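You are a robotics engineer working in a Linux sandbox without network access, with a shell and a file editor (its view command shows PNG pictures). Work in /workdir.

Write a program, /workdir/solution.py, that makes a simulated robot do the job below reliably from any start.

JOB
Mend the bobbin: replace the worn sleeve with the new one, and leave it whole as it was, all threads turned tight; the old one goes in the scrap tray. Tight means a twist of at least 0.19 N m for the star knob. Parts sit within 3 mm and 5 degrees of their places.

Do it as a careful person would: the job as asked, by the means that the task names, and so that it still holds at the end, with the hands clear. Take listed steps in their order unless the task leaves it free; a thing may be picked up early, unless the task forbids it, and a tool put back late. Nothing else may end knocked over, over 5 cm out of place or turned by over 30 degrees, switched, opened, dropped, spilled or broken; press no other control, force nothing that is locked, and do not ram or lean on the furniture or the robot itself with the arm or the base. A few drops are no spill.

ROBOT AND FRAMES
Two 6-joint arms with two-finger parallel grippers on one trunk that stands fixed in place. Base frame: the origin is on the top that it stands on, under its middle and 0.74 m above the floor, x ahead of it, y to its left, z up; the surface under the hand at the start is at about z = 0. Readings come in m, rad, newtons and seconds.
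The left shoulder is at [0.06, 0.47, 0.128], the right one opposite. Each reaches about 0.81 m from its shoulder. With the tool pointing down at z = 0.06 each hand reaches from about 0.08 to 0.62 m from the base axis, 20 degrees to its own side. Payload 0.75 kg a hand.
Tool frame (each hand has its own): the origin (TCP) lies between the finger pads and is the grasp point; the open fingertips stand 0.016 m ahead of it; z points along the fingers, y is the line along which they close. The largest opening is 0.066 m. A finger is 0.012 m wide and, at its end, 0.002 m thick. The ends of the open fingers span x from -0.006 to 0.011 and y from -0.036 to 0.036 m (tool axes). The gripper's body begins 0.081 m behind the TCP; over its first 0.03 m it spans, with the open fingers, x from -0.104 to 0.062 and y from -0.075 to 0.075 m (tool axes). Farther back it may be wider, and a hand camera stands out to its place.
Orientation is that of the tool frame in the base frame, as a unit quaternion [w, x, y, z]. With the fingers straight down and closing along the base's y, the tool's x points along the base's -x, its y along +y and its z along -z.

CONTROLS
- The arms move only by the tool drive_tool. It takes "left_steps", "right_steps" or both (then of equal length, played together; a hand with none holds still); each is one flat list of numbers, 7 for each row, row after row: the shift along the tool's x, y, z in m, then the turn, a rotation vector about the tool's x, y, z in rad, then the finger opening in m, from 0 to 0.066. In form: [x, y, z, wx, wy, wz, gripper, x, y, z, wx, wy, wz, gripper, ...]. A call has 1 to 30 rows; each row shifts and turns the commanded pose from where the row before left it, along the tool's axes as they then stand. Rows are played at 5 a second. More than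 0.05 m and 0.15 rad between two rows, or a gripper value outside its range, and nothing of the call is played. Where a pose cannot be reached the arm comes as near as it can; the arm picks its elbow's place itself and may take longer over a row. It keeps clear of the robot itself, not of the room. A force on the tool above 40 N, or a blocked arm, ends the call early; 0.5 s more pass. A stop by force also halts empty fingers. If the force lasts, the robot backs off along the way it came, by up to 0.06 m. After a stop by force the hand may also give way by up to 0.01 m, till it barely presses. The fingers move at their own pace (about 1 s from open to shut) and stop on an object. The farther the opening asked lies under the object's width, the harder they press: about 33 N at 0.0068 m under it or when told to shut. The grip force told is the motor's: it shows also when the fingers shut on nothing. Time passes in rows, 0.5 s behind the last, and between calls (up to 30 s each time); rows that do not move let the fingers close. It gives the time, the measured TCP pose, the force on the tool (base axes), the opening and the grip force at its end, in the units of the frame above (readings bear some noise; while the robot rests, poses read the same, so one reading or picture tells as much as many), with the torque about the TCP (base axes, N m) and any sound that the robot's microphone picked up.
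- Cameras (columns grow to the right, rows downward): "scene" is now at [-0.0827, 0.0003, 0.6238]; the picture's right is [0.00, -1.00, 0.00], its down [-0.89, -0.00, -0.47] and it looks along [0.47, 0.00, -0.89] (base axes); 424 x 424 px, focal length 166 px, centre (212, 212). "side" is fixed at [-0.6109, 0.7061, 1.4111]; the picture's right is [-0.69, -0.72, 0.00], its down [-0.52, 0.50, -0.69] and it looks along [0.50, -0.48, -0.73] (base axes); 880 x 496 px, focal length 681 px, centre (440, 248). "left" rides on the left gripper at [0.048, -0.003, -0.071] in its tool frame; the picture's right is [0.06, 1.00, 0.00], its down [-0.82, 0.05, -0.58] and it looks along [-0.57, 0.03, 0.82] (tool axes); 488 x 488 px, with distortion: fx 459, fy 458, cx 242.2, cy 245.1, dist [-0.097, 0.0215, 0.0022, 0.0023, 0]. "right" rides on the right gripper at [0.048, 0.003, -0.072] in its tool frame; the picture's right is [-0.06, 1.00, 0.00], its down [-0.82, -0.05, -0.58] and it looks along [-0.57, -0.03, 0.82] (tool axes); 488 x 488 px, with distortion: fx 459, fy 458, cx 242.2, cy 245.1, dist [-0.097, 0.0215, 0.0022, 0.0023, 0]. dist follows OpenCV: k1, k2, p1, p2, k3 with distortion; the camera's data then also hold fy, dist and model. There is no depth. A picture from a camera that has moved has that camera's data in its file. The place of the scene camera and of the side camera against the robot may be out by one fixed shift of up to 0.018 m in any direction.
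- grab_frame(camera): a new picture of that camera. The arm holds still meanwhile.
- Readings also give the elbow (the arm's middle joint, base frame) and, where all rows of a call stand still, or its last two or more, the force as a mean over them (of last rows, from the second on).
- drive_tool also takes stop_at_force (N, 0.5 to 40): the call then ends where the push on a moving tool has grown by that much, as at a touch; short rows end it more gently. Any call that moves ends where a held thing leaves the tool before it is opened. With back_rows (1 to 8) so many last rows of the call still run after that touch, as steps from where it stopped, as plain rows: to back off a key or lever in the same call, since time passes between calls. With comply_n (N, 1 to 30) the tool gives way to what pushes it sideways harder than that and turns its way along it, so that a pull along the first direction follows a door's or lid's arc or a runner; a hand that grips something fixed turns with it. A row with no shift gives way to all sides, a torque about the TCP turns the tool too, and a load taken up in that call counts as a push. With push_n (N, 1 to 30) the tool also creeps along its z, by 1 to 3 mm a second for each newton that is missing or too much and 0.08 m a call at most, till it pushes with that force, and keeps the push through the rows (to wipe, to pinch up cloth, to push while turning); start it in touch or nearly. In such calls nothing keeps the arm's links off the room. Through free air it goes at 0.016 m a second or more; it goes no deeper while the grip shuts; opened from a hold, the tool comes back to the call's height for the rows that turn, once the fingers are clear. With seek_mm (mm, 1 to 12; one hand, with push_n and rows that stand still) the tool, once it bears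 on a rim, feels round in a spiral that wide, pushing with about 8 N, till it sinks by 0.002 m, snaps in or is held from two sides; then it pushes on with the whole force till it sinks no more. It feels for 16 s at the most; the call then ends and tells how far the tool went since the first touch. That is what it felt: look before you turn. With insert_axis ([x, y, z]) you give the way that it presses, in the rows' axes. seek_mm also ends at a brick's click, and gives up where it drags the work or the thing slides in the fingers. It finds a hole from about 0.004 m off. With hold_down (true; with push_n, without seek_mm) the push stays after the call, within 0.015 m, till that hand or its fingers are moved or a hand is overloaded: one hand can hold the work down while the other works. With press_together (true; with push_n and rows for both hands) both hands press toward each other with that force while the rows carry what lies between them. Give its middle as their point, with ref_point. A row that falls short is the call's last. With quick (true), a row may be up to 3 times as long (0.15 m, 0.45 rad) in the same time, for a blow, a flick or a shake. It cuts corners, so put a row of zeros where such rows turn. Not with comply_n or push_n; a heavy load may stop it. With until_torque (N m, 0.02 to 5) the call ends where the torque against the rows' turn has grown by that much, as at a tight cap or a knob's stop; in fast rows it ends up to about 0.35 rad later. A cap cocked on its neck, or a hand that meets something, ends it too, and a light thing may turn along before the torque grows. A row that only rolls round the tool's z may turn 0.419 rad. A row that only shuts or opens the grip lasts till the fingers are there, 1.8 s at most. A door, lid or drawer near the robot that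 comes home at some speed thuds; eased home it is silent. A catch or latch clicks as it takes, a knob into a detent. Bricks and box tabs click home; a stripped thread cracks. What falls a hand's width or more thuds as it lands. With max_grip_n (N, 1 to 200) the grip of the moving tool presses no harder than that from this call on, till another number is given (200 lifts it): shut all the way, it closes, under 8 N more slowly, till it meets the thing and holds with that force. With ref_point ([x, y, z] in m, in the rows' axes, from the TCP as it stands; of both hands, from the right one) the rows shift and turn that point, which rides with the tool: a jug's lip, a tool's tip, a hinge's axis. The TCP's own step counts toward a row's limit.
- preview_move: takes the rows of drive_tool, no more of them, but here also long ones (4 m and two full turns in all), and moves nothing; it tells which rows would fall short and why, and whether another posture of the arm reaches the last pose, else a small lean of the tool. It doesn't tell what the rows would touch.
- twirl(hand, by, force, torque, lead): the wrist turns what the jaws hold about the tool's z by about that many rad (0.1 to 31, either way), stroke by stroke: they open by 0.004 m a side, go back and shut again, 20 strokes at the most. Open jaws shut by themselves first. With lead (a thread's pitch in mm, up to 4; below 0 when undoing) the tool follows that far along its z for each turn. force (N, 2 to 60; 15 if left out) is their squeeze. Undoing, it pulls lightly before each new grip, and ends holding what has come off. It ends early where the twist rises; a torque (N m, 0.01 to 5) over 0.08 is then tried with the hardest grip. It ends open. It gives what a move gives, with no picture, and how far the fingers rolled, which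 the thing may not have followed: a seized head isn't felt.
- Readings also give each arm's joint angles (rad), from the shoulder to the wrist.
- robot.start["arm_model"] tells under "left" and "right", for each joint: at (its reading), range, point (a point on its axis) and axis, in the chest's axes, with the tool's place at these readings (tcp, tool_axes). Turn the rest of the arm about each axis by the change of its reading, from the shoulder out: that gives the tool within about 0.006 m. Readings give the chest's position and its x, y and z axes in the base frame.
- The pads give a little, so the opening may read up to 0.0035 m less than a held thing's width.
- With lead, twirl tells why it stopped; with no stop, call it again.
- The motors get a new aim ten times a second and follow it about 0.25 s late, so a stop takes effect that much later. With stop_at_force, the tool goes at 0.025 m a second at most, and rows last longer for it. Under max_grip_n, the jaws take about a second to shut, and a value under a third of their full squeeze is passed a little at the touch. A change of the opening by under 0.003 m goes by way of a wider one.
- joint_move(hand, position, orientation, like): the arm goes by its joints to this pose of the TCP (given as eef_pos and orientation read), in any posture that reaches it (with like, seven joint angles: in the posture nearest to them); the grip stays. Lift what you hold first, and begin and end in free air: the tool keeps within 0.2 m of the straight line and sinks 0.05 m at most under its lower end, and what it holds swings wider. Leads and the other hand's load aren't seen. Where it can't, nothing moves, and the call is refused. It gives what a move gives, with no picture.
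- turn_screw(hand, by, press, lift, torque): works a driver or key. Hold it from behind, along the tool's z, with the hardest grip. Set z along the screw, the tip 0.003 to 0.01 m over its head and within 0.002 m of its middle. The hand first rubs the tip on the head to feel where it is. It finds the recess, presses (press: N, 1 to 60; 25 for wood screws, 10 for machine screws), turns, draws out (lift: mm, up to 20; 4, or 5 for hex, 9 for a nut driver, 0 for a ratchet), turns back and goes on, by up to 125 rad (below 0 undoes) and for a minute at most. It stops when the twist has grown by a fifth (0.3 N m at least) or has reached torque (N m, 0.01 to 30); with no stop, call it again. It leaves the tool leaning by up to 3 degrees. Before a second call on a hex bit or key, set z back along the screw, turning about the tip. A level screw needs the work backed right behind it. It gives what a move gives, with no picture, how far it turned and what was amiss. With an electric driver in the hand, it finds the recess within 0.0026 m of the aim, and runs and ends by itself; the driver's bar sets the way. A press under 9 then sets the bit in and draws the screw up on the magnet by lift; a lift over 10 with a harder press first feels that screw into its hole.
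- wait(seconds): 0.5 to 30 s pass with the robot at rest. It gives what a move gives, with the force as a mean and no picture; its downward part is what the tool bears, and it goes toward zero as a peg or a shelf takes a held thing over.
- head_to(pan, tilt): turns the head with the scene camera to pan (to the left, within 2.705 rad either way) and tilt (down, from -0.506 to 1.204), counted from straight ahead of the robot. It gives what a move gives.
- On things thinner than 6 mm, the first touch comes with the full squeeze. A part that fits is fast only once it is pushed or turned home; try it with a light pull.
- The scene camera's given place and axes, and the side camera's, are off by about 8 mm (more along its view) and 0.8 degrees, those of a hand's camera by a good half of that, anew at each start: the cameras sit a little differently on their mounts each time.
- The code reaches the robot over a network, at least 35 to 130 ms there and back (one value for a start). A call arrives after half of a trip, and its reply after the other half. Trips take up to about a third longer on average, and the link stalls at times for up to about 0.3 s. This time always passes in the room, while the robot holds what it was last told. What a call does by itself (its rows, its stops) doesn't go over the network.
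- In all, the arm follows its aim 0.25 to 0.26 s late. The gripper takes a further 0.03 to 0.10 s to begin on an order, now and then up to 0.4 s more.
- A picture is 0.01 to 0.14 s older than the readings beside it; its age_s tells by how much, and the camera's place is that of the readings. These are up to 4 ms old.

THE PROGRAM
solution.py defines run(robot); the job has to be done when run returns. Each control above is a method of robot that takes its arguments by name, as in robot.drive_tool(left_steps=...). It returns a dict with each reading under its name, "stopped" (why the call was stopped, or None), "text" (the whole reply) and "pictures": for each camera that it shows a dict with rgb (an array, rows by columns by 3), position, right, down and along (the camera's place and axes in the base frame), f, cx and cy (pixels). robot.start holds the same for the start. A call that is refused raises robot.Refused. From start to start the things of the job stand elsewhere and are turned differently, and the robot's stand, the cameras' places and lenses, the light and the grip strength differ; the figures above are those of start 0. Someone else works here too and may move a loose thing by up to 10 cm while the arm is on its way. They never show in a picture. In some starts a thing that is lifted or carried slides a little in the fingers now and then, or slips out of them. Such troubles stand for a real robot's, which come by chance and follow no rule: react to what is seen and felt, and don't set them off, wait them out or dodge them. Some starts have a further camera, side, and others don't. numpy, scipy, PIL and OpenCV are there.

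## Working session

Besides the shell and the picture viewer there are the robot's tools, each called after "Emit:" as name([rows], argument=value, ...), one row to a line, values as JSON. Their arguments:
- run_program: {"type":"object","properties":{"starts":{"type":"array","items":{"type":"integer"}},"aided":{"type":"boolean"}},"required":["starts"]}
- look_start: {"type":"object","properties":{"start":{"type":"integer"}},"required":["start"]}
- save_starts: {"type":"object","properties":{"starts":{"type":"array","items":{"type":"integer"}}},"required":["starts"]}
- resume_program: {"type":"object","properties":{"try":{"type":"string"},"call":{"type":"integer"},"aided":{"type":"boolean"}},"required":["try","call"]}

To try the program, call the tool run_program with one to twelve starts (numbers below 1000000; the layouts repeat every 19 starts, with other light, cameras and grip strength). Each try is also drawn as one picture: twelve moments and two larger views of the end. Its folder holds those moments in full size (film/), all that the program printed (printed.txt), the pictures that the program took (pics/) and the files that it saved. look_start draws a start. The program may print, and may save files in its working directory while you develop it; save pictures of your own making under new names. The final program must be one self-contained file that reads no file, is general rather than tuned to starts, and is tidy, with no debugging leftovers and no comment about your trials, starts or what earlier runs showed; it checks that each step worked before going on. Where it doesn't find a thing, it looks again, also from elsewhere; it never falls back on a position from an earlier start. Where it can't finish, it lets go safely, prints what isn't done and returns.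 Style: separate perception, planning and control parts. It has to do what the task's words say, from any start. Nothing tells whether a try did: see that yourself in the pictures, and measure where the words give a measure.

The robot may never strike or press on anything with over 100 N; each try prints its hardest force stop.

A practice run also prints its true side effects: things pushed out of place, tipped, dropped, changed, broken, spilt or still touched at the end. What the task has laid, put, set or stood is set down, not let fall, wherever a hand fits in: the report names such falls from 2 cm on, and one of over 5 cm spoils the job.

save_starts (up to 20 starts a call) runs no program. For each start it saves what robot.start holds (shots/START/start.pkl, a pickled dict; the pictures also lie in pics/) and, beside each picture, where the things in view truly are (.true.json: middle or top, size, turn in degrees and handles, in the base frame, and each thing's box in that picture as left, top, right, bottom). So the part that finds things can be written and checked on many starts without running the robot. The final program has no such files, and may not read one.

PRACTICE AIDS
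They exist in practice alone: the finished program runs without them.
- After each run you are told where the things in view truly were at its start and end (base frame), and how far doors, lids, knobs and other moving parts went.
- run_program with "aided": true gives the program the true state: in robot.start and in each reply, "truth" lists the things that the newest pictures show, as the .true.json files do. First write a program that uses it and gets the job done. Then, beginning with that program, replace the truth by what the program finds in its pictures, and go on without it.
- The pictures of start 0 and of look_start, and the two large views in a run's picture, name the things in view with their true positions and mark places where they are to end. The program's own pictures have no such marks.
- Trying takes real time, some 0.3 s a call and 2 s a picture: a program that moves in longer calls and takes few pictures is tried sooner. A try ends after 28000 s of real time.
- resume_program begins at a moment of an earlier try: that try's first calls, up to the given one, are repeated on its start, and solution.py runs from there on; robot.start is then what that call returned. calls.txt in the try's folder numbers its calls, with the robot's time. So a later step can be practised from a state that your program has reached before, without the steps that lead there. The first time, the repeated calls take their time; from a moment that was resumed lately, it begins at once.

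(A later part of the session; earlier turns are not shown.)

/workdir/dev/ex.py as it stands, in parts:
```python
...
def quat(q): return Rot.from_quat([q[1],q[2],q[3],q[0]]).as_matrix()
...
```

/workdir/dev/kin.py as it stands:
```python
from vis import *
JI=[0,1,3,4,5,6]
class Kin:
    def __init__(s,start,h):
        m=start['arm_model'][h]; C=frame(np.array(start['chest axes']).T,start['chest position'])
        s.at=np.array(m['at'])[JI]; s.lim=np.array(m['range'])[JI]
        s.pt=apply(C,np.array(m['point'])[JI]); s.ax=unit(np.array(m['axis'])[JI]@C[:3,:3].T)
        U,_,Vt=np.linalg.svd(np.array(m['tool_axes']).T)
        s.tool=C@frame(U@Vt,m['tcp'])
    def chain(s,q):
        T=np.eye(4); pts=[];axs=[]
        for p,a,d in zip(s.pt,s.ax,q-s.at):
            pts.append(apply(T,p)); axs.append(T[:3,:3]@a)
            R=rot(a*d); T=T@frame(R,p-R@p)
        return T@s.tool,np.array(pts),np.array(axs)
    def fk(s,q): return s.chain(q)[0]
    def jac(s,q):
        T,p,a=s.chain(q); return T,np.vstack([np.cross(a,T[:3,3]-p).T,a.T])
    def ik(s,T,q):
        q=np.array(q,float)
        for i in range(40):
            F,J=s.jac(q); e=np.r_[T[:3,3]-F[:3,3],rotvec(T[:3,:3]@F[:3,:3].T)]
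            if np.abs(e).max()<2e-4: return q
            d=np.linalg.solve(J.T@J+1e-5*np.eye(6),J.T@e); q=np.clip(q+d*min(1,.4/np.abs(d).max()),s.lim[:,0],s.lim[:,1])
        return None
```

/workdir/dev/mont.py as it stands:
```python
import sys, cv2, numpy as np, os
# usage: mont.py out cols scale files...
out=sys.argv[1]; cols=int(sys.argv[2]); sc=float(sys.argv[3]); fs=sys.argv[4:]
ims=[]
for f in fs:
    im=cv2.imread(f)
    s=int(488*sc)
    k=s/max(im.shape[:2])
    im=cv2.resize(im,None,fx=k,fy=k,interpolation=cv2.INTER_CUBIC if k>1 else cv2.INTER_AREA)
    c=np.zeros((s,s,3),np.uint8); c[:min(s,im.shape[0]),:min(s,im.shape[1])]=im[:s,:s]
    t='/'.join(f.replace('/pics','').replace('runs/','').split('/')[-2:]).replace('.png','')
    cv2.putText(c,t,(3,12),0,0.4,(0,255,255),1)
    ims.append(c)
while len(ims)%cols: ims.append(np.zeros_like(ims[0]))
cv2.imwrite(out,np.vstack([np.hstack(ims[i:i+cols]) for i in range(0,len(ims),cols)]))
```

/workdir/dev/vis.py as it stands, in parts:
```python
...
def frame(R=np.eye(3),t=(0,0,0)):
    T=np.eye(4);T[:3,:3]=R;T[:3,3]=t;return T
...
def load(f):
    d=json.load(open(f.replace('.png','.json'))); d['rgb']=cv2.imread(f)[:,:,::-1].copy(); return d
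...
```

```bash
cd /workdir; ls runs/006_start0 runs/006_start0/pics | head -80; cat runs/005_start0/calls.txt | head -20; cat shots/0/pics/000_scene.true.json | head -60; python3 - <<'E'
import pickle
s=pickle.load(open('shots/0/start.pkl','rb'))
for k,v in s.items():
    if k=='pictures': 
        for c,p in v.items(): print(c,{a:(b if a!='rgb' else b.shape) for a,b in p.items()})
    else: print(k,v)
E
```

```text
runs/006_start0:
calls.txt
film
film.png
log.pkl
pics
printed.txt
solution.py
start.pkl

runs/006_start0/pics:
000_left.json
000_left.png
000_right.json
000_right.png
000_scene.json
000_scene.png
000_side.json
000_side.png
007_right.json
007_right.png
012_right.json
012_right.png
016_right.json
016_right.png
021_right.json
021_right.png
025_right.json
025_right.png
031_right.json
031_right.png
035_right.json
035_right.png
039_right.json
039_right.png
044_right.json
044_right.png
049_right.json
049_right.png
054_right.json
054_right.png
060_right.json
060_right.png
064_right.json
064_right.png
068_right.json
068_right.png
071_right.json
071_right.png
074_right.json
074_right.png
079_right.json
079_right.png
085_right.json
085_right.png
091_right.json
091_right.png
097_right.json
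097_right.png
102_right.json
102_right.png
107_right.json
107_right.png
111_right.json
111_right.png
115_right.json
115_right.png
124_left.json
124_left.png
127_left.json
127_left.png
131_left.json
131_left.png
135_left.json
135_left.png
140_left.json
140_left.png
144_left.json
144_left.png
148_left.json
1 1.6 s drive_tool
2 5.2 s drive_tool
3 6.3 s drive_tool
4 8.7 s drive_tool
5 12.9 s drive_tool
6 14.1 s drive_tool
7 14.2 s grab_frame
8 15.0 s drive_tool
9 15.1 s grab_frame
10 15.2 s grab_frame
11 16.8 s drive_tool
12 20.2 s drive_tool
13 20.2 s grab_frame
14 21.4 s drive_tool
15 24.8 s drive_tool
16 26.4 s drive_tool
17 29.8 s drive_tool
18 29.9 s grab_frame
19 31.1 s drive_tool
20 34.5 s drive_tool
{"time_s": 0.0, "things": [{"name": "new sleeve", "centre": [0.248, -0.271, 0.044], "size": [0.055, 0.055, 0.088], "yaw": -35.0, "tilt": 0, "foot_top_z": [0.0, 0.088], "box": [270, 192, 292, 215]}, {"name": "star knob", "centre": [0.215, -0.03, 0.135], "size": [0.054, 0.054, 0.032], "yaw": -90.0, "tilt": 0, "foot_top_z": [0.119, 0.151], "box": [214, 191, 229, 208]}, {"name": "worn sleeve", "centre": [0.215, -0.03, 0.074], "size": [0.055, 0.055, 0.088], "yaw": -90.0, "tilt": 0, "foot_top_z": [0.03, 0.118], "box": [213, 201, 229, 219]}, {"name": "drum scrap", "top": [0.215, 0.2, 0.004], "size": [0.144, 0.114], "yaw": -87.0}, {"name": "bobbin stand", "centre": [0.215, -0.03, 0.067], "size": [0.13, 0.1, 0.133], "yaw": -90.0, "tilt": 0, "foot_top_z": [0.0, 0.133], "box": [204, 204, 237, 227]}, {"name": "scrap tray", "centre": [0.215, 0.2, 0.018], "size": [0.15, 0.12, 0.035], "yaw": -87.0, "tilt": 0, "foot_top_z": [0.0, 0.035], "box": [141, 199, 183, 230]}, {"name": "leaflet", "centre": [0.548, -0.406, 0.133], "size": [0.42, 0.193, 0.265], "yaw": -87.0, "tilt": 0, "foot_top_z":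 [0.0, 0.265], "box": [249, 93, 365, 173]}]}stopped None
text time_s: 0.0
left_eef_pos: [0.3331, 0.1168, 0.2697]
left_orientation: [-0.005, 0.003, 1.0, 0.007]
left_force: [-0.4, 0.4, 1.1]
left_ft_torque: [0.01, 0.0, 0.0]
left_opening: 0.0661
left_grasp_force: 0.0
left_joint angles: [0.913, 0.358, 0.0, 0.937, 0.0, 1.862, 0.908]
left_elbow: [0.1571, 0.3401, 0.3868]
right_eef_pos: [0.3075, -0.1733, 0.271]
right_orientation: [-0.004, -0.002, 1.0, -0.005]
right_force: [-0.1, 0.1, -0.6]
right_ft_torque: [-0.01, 0.04, -0.01]
right_opening: 0.066
right_grasp_force: 0.0
right_joint angles: [0.874, 0.115, 0.0, 1.283, 0.0, 1.758, 0.869]
right_elbow: [0.1193, -0.3955, 0.419]
chest position: [0.0001, 0.0001, 0.1281]
chest axes: [[1.0, -0.0004, 0.0], [0.0004, 1.0, 0.0], [0.0, 0.0, 1.0]]
head pan, tilt: [0.003, 1.087]
time_s 0.0
left_eef_pos [0.3331, 0.1168, 0.2697]
left_orientation [-0.005, 0.003, 1.0, 0.007]
left_force [-0.4, 0.4, 1.1]
left_ft_torque [0.01, 0.0, 0.0]
left_opening 0.0661
left_grasp_force 0.0
left_joint angles [0.913, 0.358, 0.0, 0.937, 0.0, 1.862, 0.908]
left_elbow [0.1571, 0.3401, 0.3868]
right_eef_pos [0.3075, -0.1733, 0.271]
right_orientation [-0.004, -0.002, 1.0, -0.005]
right_force [-0.1, 0.1, -0.6]
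right_ft_torque [-0.01, 0.04, -0.01]
right_opening 0.066
right_grasp_force 0.0
right_joint angles [0.874, 0.115, 0.0, 1.283, 0.0, 1.758, 0.869]
right_elbow [0.1193, -0.3955, 0.419]
chest position [0.0001, 0.0001, 0.1281]
chest axes [[1.0, -0.0004, 0.0], [0.0004, 1.0, 0.0], [0.0, 0.0, 1.0]]
head pan, tilt [0.003, 1.087]
scene {'position': array([-8.270e-02,  3.000e-04,  6.238e-01]), 'right': array([ 0.0034, -1.    ,  0.    ]), 'down': array([-0.8853, -0.003 , -0.465 ]), 'along': array([ 0.465 ,  0.0016, -0.8853]), 'f': 165.9, 'cx': 212.0, 'cy': 212.0, 'age_s': 0.048, 'rgb': (424, 424, 3)}
right {'position': array([ 0.2603, -0.1698,  0.3432]), 'right': array([ 0.0547,  0.9984, -0.0115]), 'down': array([ 0.8218, -0.0385,  0.5685]), 'along': array([ 0.5672, -0.0406, -0.8226]), 'f': 459.0, 'cx': 242.2, 'cy': 245.1, 'fy': 458.0, 'dist': array([-0.097 ,  0.0215,  0.0022,  0.0023,  0.    ]), 'model': 'radial', 'age_s': 0.03, 'rgb': (488, 488, 3)}
left {'position': array([0.2864, 0.1127, 0.3421]), 'right': array([-0.0561,  0.9984,  0.0137]), 'down': array([0.8222, 0.0384, 0.5679]), 'along': array([ 0.5664,  0.0431, -0.823 ]), 'f': 459.0, 'cx': 242.2, 'cy': 245.1, 'fy': 458.0, 'dist': array([-0.097 ,  0.0215,  0.0022,  0.0023,  0.    ]), 'model': 'radial', 'age_s': 0.027, 'rgb': (488, 488, 3)}
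side {'position': array([-0.6109,  0.7061,  1.4111]), 'right': array([-0.6934, -0.7205,  0.    ]), 'down': array([-0.5234,  0.5037, -0.6873]), 'along': array([ 0.4952, -0.4766, -0.7264]), 'f': 681.4, 'cx': 440.0, 'cy': 248.0, 'age_s': 0.114, 'rgb': (496, 880, 3)}
arm_model {'left': {'at': [0.91298, 0.35832, 0.0, 0.93811, -0.00035, 1.86279, 0.90792], 'range': [[-3.05433, 3.05433], [-1.81514, 1.22173], [0.0, 0.0], [0.03491, 3.10669], [-3.05433, 3.05433], [-1.8326, 2.19911], [-3.05433, 3.05433]], 'point': [[0.06, 0.47, -0.048], [0.06, 0.47, 0.0], [0.06, 0.47, 0.0], [0.1584, 0.3426, 0.2601], [0.2761, 0.1903, 0.3143], [0.335, 0.1141, 0.3414], [0.3339, 0.1156, 0.2366]], 'axis': [[0.0, 0.0, -1.0], [0.7913, 0.6114, 0.0], [0.0, 0.0, 0.0], [0.7913, 0.6114, 0.0], [-0.5885, 0.7617, -0.2709], [0.7912, 0.6115, 0.0004], [0.0105, -0.0142, 0.9998]], 'slides': [False, False, False, False, False, False, False], 'tcp': [0.333, 0.1169, 0.1417], 'tool_axes': [[-0.9999, 0.0041, 0.0097], [0.0042, 0.9999, 0.0141], [-0.0097, 0.0141, -0.9999]]}, 'right': {'at': [0.87493, 0.11519, 0.0, 1.28299, 0.0007, 1.7572, 0.86952], 'range': [[-3.05433, 3.05433], [-1.81514, 1.22173], [0.0, 0.0], [0.03491, 3.10669], [-3.05433, 3.05433], [-1.8326, 2.19911], [-3.05433, 3.05433]], 'point': [[0.06, -0.47, -0.048], [0.06, -0.47, 0.0], [0.06, -0.47, 0.0], [0.12, -0.3981, 0.2912], [0.2463, -0.2469, 0.3255], [0.3095, -0.1713, 0.3427], [0.3085, -0.1723, 0.238]], 'axis': [[0.0, 0.0, 1.0], [-0.7676, 0.641, 0.0], [0.0, 0.0, 0.0], [-0.7676, 0.641, 0.0], [0.6315, 0.7561, 0.1717], [-0.7676, 0.6409, 0.0006], [-0.0093, -0.0102, -0.9999]], 'slides': [False, False, False, False, False, False, False], 'tcp': [0.3077, -0.1733, 0.143], 'tool_axes': [[-1.0, -0.0047, 0.0086], [-0.0048, 0.9999, -0.0101], [-0.0085, -0.0101, -0.9999]]}}
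```

View /workdir/start0/pics/000_scene.png

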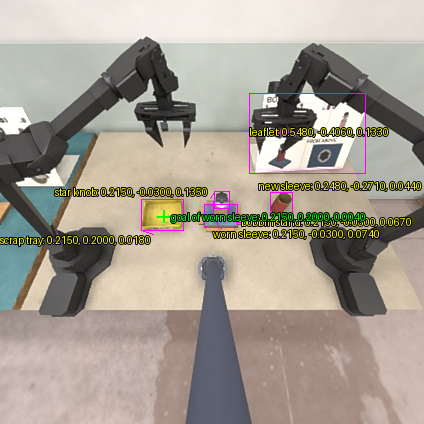

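View /workdir/start0/pics/000_side.png

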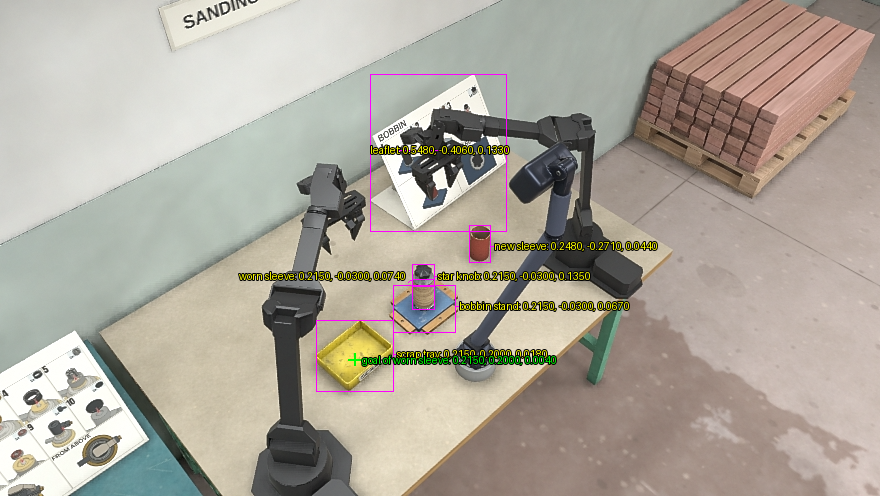

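```bash
cd /workdir; ls runs/005_start0/pics/*.png | tr '\n' ' '; tail -5 runs/005_start0/calls.txt; python3 dev/mont.py pics/m.png 4 0.8 $(ls runs/005_start0/pics/*_right.png runs/005_start0/pics/*_left.png | tail -12)
```

```text
runs/005_start0/pics/097_left.png runs/005_start0/pics/100_left.png runs/005_start0/pics/101_right.png runs/005_start0/pics/103_left.png runs/005_start0/pics/104_right.png runs/005_start0/pics/106_left.png runs/005_start0/pics/110_right.png runs/005_start0/pics/113_right.png runs/005_start0/pics/116_right.png runs/005_start0/pics/118_right.png runs/005_start0/pics/120_right.png 93 145.7 s grab_frame
94 149.1 s drive_tool
95 149.1 s grab_frame
96 150.9 s drive_tool
97 151.0 s grab_frame
```

View /workdir/pics/m.png

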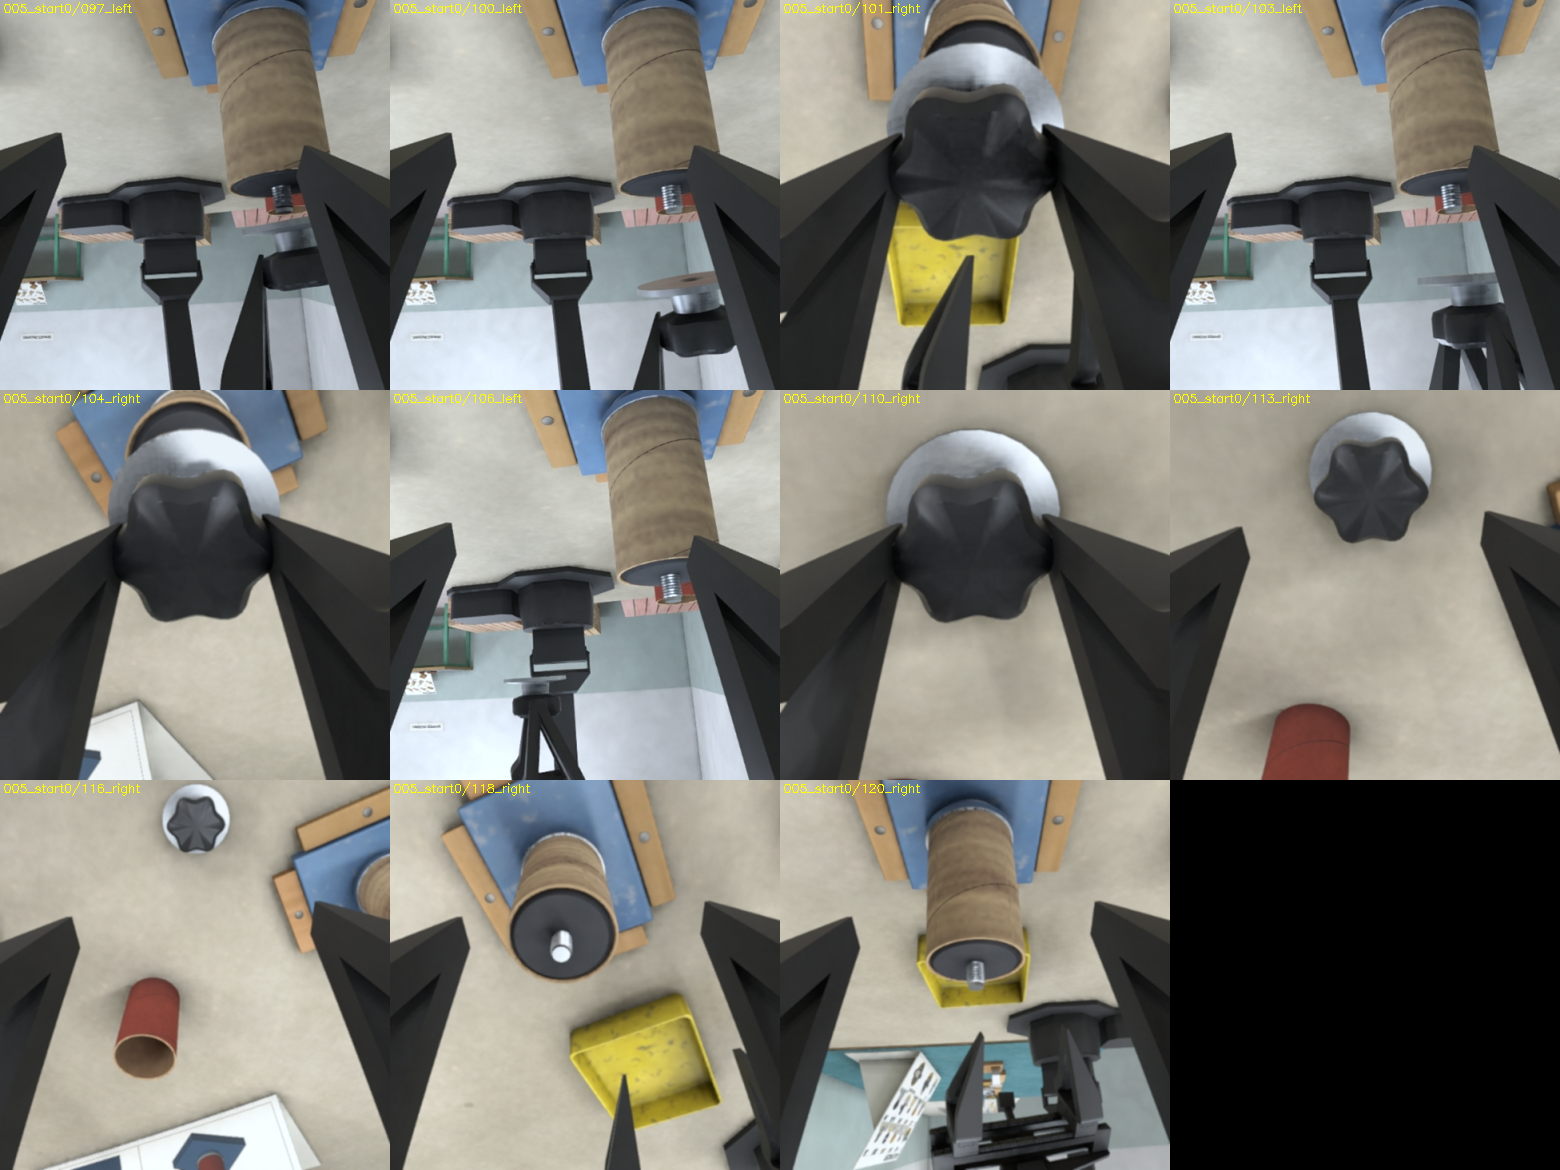

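```bash
cd /workdir; export OMP_NUM_THREADS=1 OPENBLAS_NUM_THREADS=1; cat > dev/sag.py <<'E'
import sys; sys.path.insert(0,'/workdir/dev')
import pickle
from kin import *
from ex import quat
rows=[]
for d in ('006_start0','006_start11','006_start16'):
    st=pickle.load(open(f'runs/{d}/start.pkl','rb')); log=pickle.load(open(f'runs/{d}/log.pkl','rb'))
    for e in log:
        h=e['cam']
        if h not in('left','right'): continue
        K=Kin(st,h); r=e['r']; q=np.array(r[h+'_joint angles'])[JI]
        qm=K.ik(frame(quat(r[h+'_orientation']),r[h+'_eef_pos']),q); c=K.ik(frame(e['cmd'][h][1],e['cmd'][h][0]),q)
        if c is None or qm is None: continue
        T,p,a=K.chain(qm)
        pts=[p[2],p[4],T[:3,3]]
        F=np.array([[np.cross(x-p[j],[0,0,-1.])@a[j] for x in pts] for j in range(6)])
        rows.append((d,h,c-qm,F,qm-q,qm))
print(len(rows)); print('ik-reading',np.mean([r[4] for r in rows],0)*1e3,np.std([r[4] for r in rows],0)*1e3)
for j in range(6):
  for d in ('006_start0','006_start11','006_start16'):
    for h in ('left','right'):
        R=[r for r in rows if r[0]==d and r[1]==h]
        y=np.array([r[2][j] for r in R]); A=np.array([r[3][j] for r in R])
        use=[1] if j in(1,2) else [2]
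        A=np.c_[A[:,use],np.ones(len(y))]
        co=np.linalg.lstsq(A,y,rcond=None)[0]
        print(j,d,h,len(y),'mean %.1f sd %.1f'%(y.mean()*1e3,y.std()*1e3),'lever',A[:,0].min().round(2),A[:,0].max().round(2),co*1e3,'res %.1f'%((y-A@co).std()*1e3))
E
python3 dev/sag.py
```

```text
144
ik-reading [-0.0108 -0.2506  0.5079  0.0532 -0.2262  0.1088] [0.8134 1.2291 1.9685 1.0675 1.6087 1.3318]
0 006_start0 left 24 mean -3.5 sd 2.0 lever 0.0 0.0 [ 0.     -3.4967] res 2.0
0 006_start0 right 24 mean -1.8 sd 2.0 lever 0.0 0.0 [ 0.     -1.7786] res 2.0
0 006_start11 left 24 mean -4.6 sd 2.4 lever 0.0 0.0 [ 0.    -4.644] res 2.4
0 006_start11 right 24 mean -3.6 sd 3.0 lever 0.0 0.0 [ 0.     -3.5975] res 3.0
0 006_start16 left 24 mean -1.5 sd 2.3 lever 0.0 0.0 [ 0.     -1.5368] res 2.3
0 006_start16 right 24 mean -1.7 sd 2.7 lever 0.0 0.0 [ 0.     -1.7475] res 2.7
1 006_start0 left 24 mean 1.2 sd 10.4 lever 0.36 0.53 [15.023  -5.5613] res 10.4
1 006_start0 right 24 mean -3.9 sd 9.1 lever 0.29 0.52 [ 30.5768 -15.8139] res 9.0
1 006_start11 left 24 mean -17.9 sd 13.2 lever 0.36 0.53 [-62.1276  13.2115] res 13.0
1 006_start11 right 24 mean -7.2 sd 10.1 lever 0.23 0.53 [-0.8967 -6.8792] res 10.1
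1 006_start16 left 24 mean 1.5 sd 11.4 lever 0.36 0.53 [ 39.8774 -16.4149] res 11.3
1 006_start16 right 24 mean -5.6 sd 9.1 lever 0.29 0.52 [ 39.6431 -21.1272] res 8.9
2 006_start0 left 24 mean -2.2 sd 7.3 lever 0.28 0.3 [277.3488 -84.5468] res 7.2
2 006_start0 right 24 mean 2.2 sd 4.6 lever 0.28 0.3 [-267.1966   81.6693] res 4.3
2 006_start11 left 24 mean -3.5 sd 11.6 lever 0.29 0.3 [ 703.753  -211.7602] res 11.4
2 006_start11 right 24 mean -0.6 sd 9.1 lever 0.28 0.3 [ 336.3775 -100.3598] res 8.9
2 006_start16 left 24 mean -0.4 sd 11.3 lever 0.29 0.3 [1777.6876 -528.091 ] res 8.7
2 006_start16 right 24 mean 4.4 sd 8.8 lever 0.28 0.3 [-790.9509  239.7614] res 7.8
3 006_start0 left 24 mean 8.0 sd 2.7 lever -0.04 0.01 [-17.1995   7.9388] res 2.6
3 006_start0 right 24 mean 6.4 sd 2.5 lever -0.05 0.0 [-69.1416   6.153 ] res 2.2
3 006_start11 left 24 mean 16.0 sd 2.1 lever -0.0 0.08 [-45.3422  16.2646] res 2.0
3 006_start11 right 24 mean 9.7 sd 2.1 lever -0.06 0.04 [19.1261  9.6615] res 2.1
3 006_start16 left 24 mean 5.2 sd 2.7 lever -0.04 0.01 [-9.624   5.1805] res 2.7
3 006_start16 right 24 mean 4.6 sd 3.8 lever -0.05 0.0 [-177.3112    3.83  ] res 2.8
4 006_start0 left 24 mean 1.4 sd 4.7 lever -0.05 0.07 [-93.875    1.8522] res 4.1
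4 006_start0 right 24 mean -1.2 sd 3.0 lever -0.03 0.08 [-53.9197  -0.8912] res 2.7
4 006_start11 left 24 mean -0.3 sd 7.1 lever -0.02 0.07 [-141.5613   -0.4489] res 6.7
4 006_start11 right 24 mean -0.5 sd 5.1 lever -0.06 0.05 [ 4.1888 -0.4657] res 5.1
4 006_start16 left 24 mean 0.5 sd 7.7 lever -0.05 0.07 [-45.6555   0.7622] res 7.7
4 006_start16 right 24 mean -2.6 sd 5.1 lever -0.03 0.08 [-116.4952   -2.0023] res 4.4
5 006_start0 left 24 mean -5.1 sd 4.1 lever -0.0 0.0 [42735.6489    -5.0388] res 4.1
5 006_start0 right 24 mean -0.7 sd 2.6 lever -0.0 0.0 [105071.9735     -0.6389] res 2.3
5 006_start11 left 24 mean -1.1 sd 4.0 lever -0.0 -0.0 [25424.053     -0.8703] res 4.0
5 006_start11 right 24 mean -1.2 sd 5.2 lever -0.0 0.0 [-619642.497       -1.1003] res 4.6
5 006_start16 left 24 mean -1.8 sd 3.7 lever -0.0 0.0 [73100.8097    -1.8327] res 3.7
5 006_start16 right 24 mean -2.1 sd 5.2 lever -0.0 0.0 [45545.4474    -2.0808] res 5.2
```

```bash
cd /workdir; export OMP_NUM_THREADS=1 OPENBLAS_NUM_THREADS=1; python3 - <<'E'
import pickle, json, numpy as np
for i in range(19):
    s=pickle.load(open(f'shots/{i}/start.pkl','rb')); t={x['name']:x for x in json.load(open(f'shots/{i}/pics/000_scene.true.json'))['things']}
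    print(i,'L',s['left_eef_pos'],'R',s['right_eef_pos'],'stand',t['bobbin stand']['centre'][:2],'new',t['new sleeve']['centre'][:2],'tray',t['scrap tray']['centre'][:2],t['scrap tray']['yaw'],'leaf',t['leaflet']['centre'][:2],t['leaflet']['yaw'],s['head pan, tilt'],[k for k in t if k not in('bobbin stand','new sleeve','scrap tray','leaflet','star knob','worn sleeve','drum scrap')])
E
python3 dev/mont.py pics/m.png 5 0.8 $(for i in $(seq 0 18); do echo shots/$i/pics/000_scene.png; done)
```

```text
0 L [0.3331, 0.1168, 0.2697] R [0.3075, -0.1733, 0.271] stand [0.215, -0.03] new [0.248, -0.271] tray [0.215, 0.2] -87.0 leaf [0.548, -0.406] -87.0 [0.003, 1.087] []
1 L [0.2964, 0.192, 0.2708] R [0.2879, -0.0278, 0.2675] stand [0.265, 0.02] new [0.103, -0.019] tray [0.265, 0.25] -87.0 leaf [0.371, -0.333] -90.0 [0.492, 1.061] []
2 L [0.2565, 0.1337, 0.3019] R [0.3096, -0.1687, 0.2709] stand [0.265, -0.03] new [0.162, -0.132] tray [0.265, 0.2] -87.0 leaf [0.414, -0.406] -81.0 [0.063, 1.157] []Traceback (most recent call last):
  File "<stdin>", line 4, in <module>
KeyError: 'scrap tray'
```

View /workdir/pics/m.png

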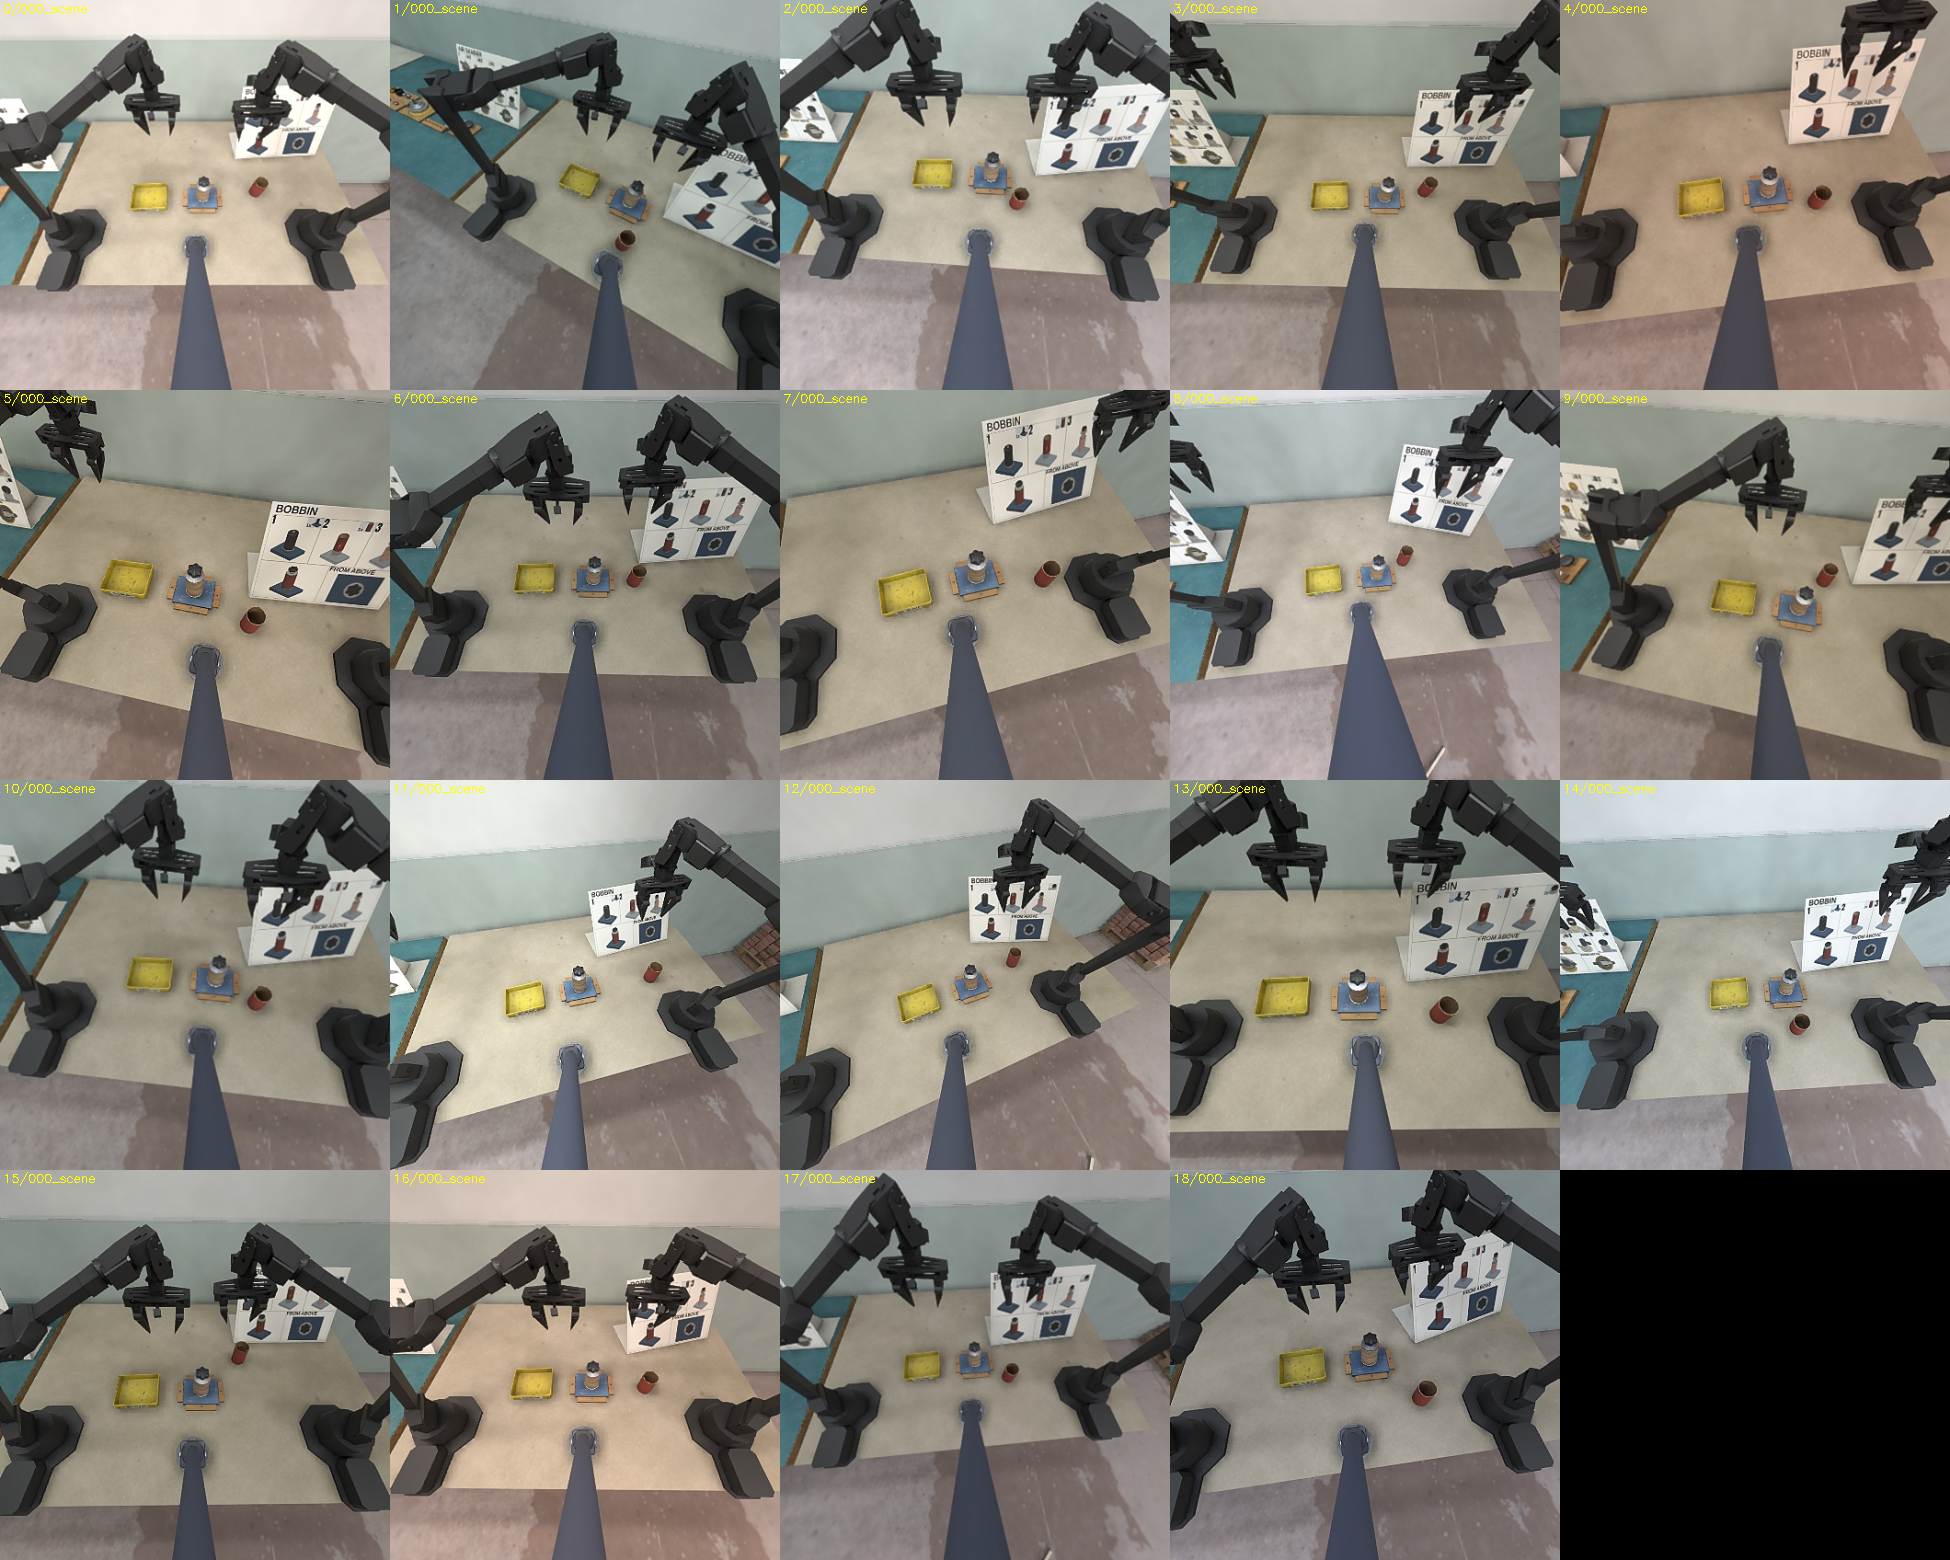

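```bash
cd /workdir; export OMP_NUM_THREADS=1 OPENBLAS_NUM_THREADS=1; python3 - <<'E'
import pickle, json, glob, numpy as np
for i in range(19):
    s=pickle.load(open(f'shots/{i}/start.pkl','rb')); t={}
    for f in glob.glob(f'shots/{i}/pics/*.true.json'): t.update({x['name']:x for x in json.load(open(f))['things']})
    g=lambda n: (t[n]['centre'][:2],t[n]['yaw']) if n in t else None
    print(i,'L',np.round(s['left_eef_pos'],2),s['left_joint angles'][6],'R',np.round(s['right_eef_pos'],2),s['right_joint angles'][6],'stand',g('bobbin stand'),'new',g('new sleeve')[0],'tray',g('scrap tray'),'leaf',g('leaflet'),[k for k in t if k not in('bobbin stand','new sleeve','scrap tray','leaflet','star knob','worn sleeve','drum scrap')])
E
```

```text
0 L [0.33 0.12 0.27] 0.908 R [ 0.31 -0.17  0.27] 0.869 stand ([0.215, -0.03], -90.0) new [0.248, -0.271] tray ([0.215, 0.2], -87.0) leaf ([0.548, -0.406], -87.0) []
1 L [0.3  0.19 0.27] 0.86 R [ 0.29 -0.03  0.27] 1.091 stand ([0.265, 0.02], -90.0) new [0.103, -0.019] tray ([0.265, 0.25], -87.0) leaf ([0.371, -0.333], -90.0) []
2 L [0.26 0.13 0.3 ] 1.037 R [ 0.31 -0.17  0.27] 0.873 stand ([0.265, -0.03], -90.0) new [0.162, -0.132] tray ([0.265, 0.2], -87.0) leaf ([0.414, -0.406], -81.0) []
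3 L [0.4  0.47 0.3 ] -0.003 R [ 0.3 -0.3  0.3] 0.635 stand ([0.165, -0.08], -90.0) new [0.2, -0.256] tray None leaf ([0.409, 0.83], -90.0) []
4 L [0.3  0.47 0.32] 0.0 R [ 0.3  -0.29  0.34] 0.637 stand ([0.165, -0.08], -90.0) new [0.11, -0.242] tray None leaf ([0.409, 0.83], -90.0) []
5 L [0.38 0.41 0.27] 0.194 R [ 0.3  -0.47  0.32] -0.003 stand ([0.215, 0.07], -90.0) new [0.14, -0.119] tray ([0.215, 0.3], -87.0) leaf ([0.35, -0.312], -85.0) []
6 L [0.28 0.08 0.27] 1.056 R [ 0.32 -0.15  0.27] 0.881 stand ([0.215, -0.03], -90.0) new [0.218, -0.195] tray ([0.215, 0.2], -87.0) leaf ([0.421, -0.427], -84.0) []
7 L [0.4  0.47 0.27] -0.003 R [ 0.33 -0.46  0.27] 0.024 stand None new [0.109, -0.294] tray None leaf ([0.409, 0.83], -90.0) []
8 L [0.4  0.47 0.29] 0.002 R [ 0.3  -0.3   0.29] 0.635 stand ([0.165, -0.08], -90.0) new [0.234, -0.214] tray None leaf ([0.409, 0.83], -90.0) []
9 L [0.28 0.06 0.27] 1.068 R [ 0.38 -0.34  0.27] 0.379 stand ([0.165, -0.08], -90.0) new [0.305, -0.172] tray ([0.165, 0.15], -87.0) leaf ([0.445, -0.468], -79.0) []
10 L [0.33 0.12 0.27] 0.904 R [ 0.26 -0.12  0.3 ] 1.042 stand ([0.215, -0.03], -90.0) new [0.151, -0.173] tray ([0.215, 0.2], -87.0) leaf ([0.434, -0.336], -78.0) []
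11 L [0.4  0.47 0.3 ] 0.002 R [ 0.32 -0.34  0.31] 0.48 stand ([0.265, -0.08], -90.0) new [0.254, -0.41] tray None leaf ([0.509, 0.83], -90.0) []
12 L [0.3  0.47 0.32] 0.0 R [ 0.29 -0.3   0.32] 0.63 stand ([0.215, -0.13], -90.0) new [0.266, -0.364] tray None leaf ([0.459, 0.78], -90.0) []
13 L [0.32 0.15 0.27] 0.885 R [ 0.33 -0.12  0.27] 0.906 stand ([0.165, 0.02], -90.0) new [0.109, -0.222] tray ([0.165, 0.25], -87.0) leaf ([0.337, -0.335], -84.0) []
14 L [0.3  0.47 0.33] 0.002 R [ 0.28 -0.38  0.35] 0.393 stand ([0.215, -0.13], -90.0) new [0.066, -0.152] tray None leaf ([0.459, 0.78], -90.0) []
15 L [0.28 0.07 0.27] 1.061 R [ 0.33 -0.13  0.27] 0.894 stand ([0.215, -0.03], -90.0) new [0.368, -0.192] tray ([0.215, 0.2], -87.0) leaf ([0.555, -0.394], -89.0) []
16 L [0.28 0.07 0.27] 1.061 R [ 0.3  -0.19  0.27] 0.864 stand ([0.215, -0.03], -90.0) new [0.209, -0.24] tray ([0.215, 0.2], -87.0) leaf ([0.519, -0.373], -75.0) []
17 L [0.27 0.1  0.31] 1.047 R [ 0.31 -0.17  0.27] 0.869 stand ([0.215, -0.03], -90.0) new [0.138, -0.171] tray ([0.215, 0.2], -87.0) leaf ([0.411, -0.323], -87.0) []
18 L [0.29 0.04 0.27] 1.079 R [ 0.3  -0.19  0.29] 0.864 stand ([0.265, -0.08], -90.0) new [0.11, -0.229] tray ([0.265, 0.15], -87.0) leaf ([0.474, -0.44], -74.0) []
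```

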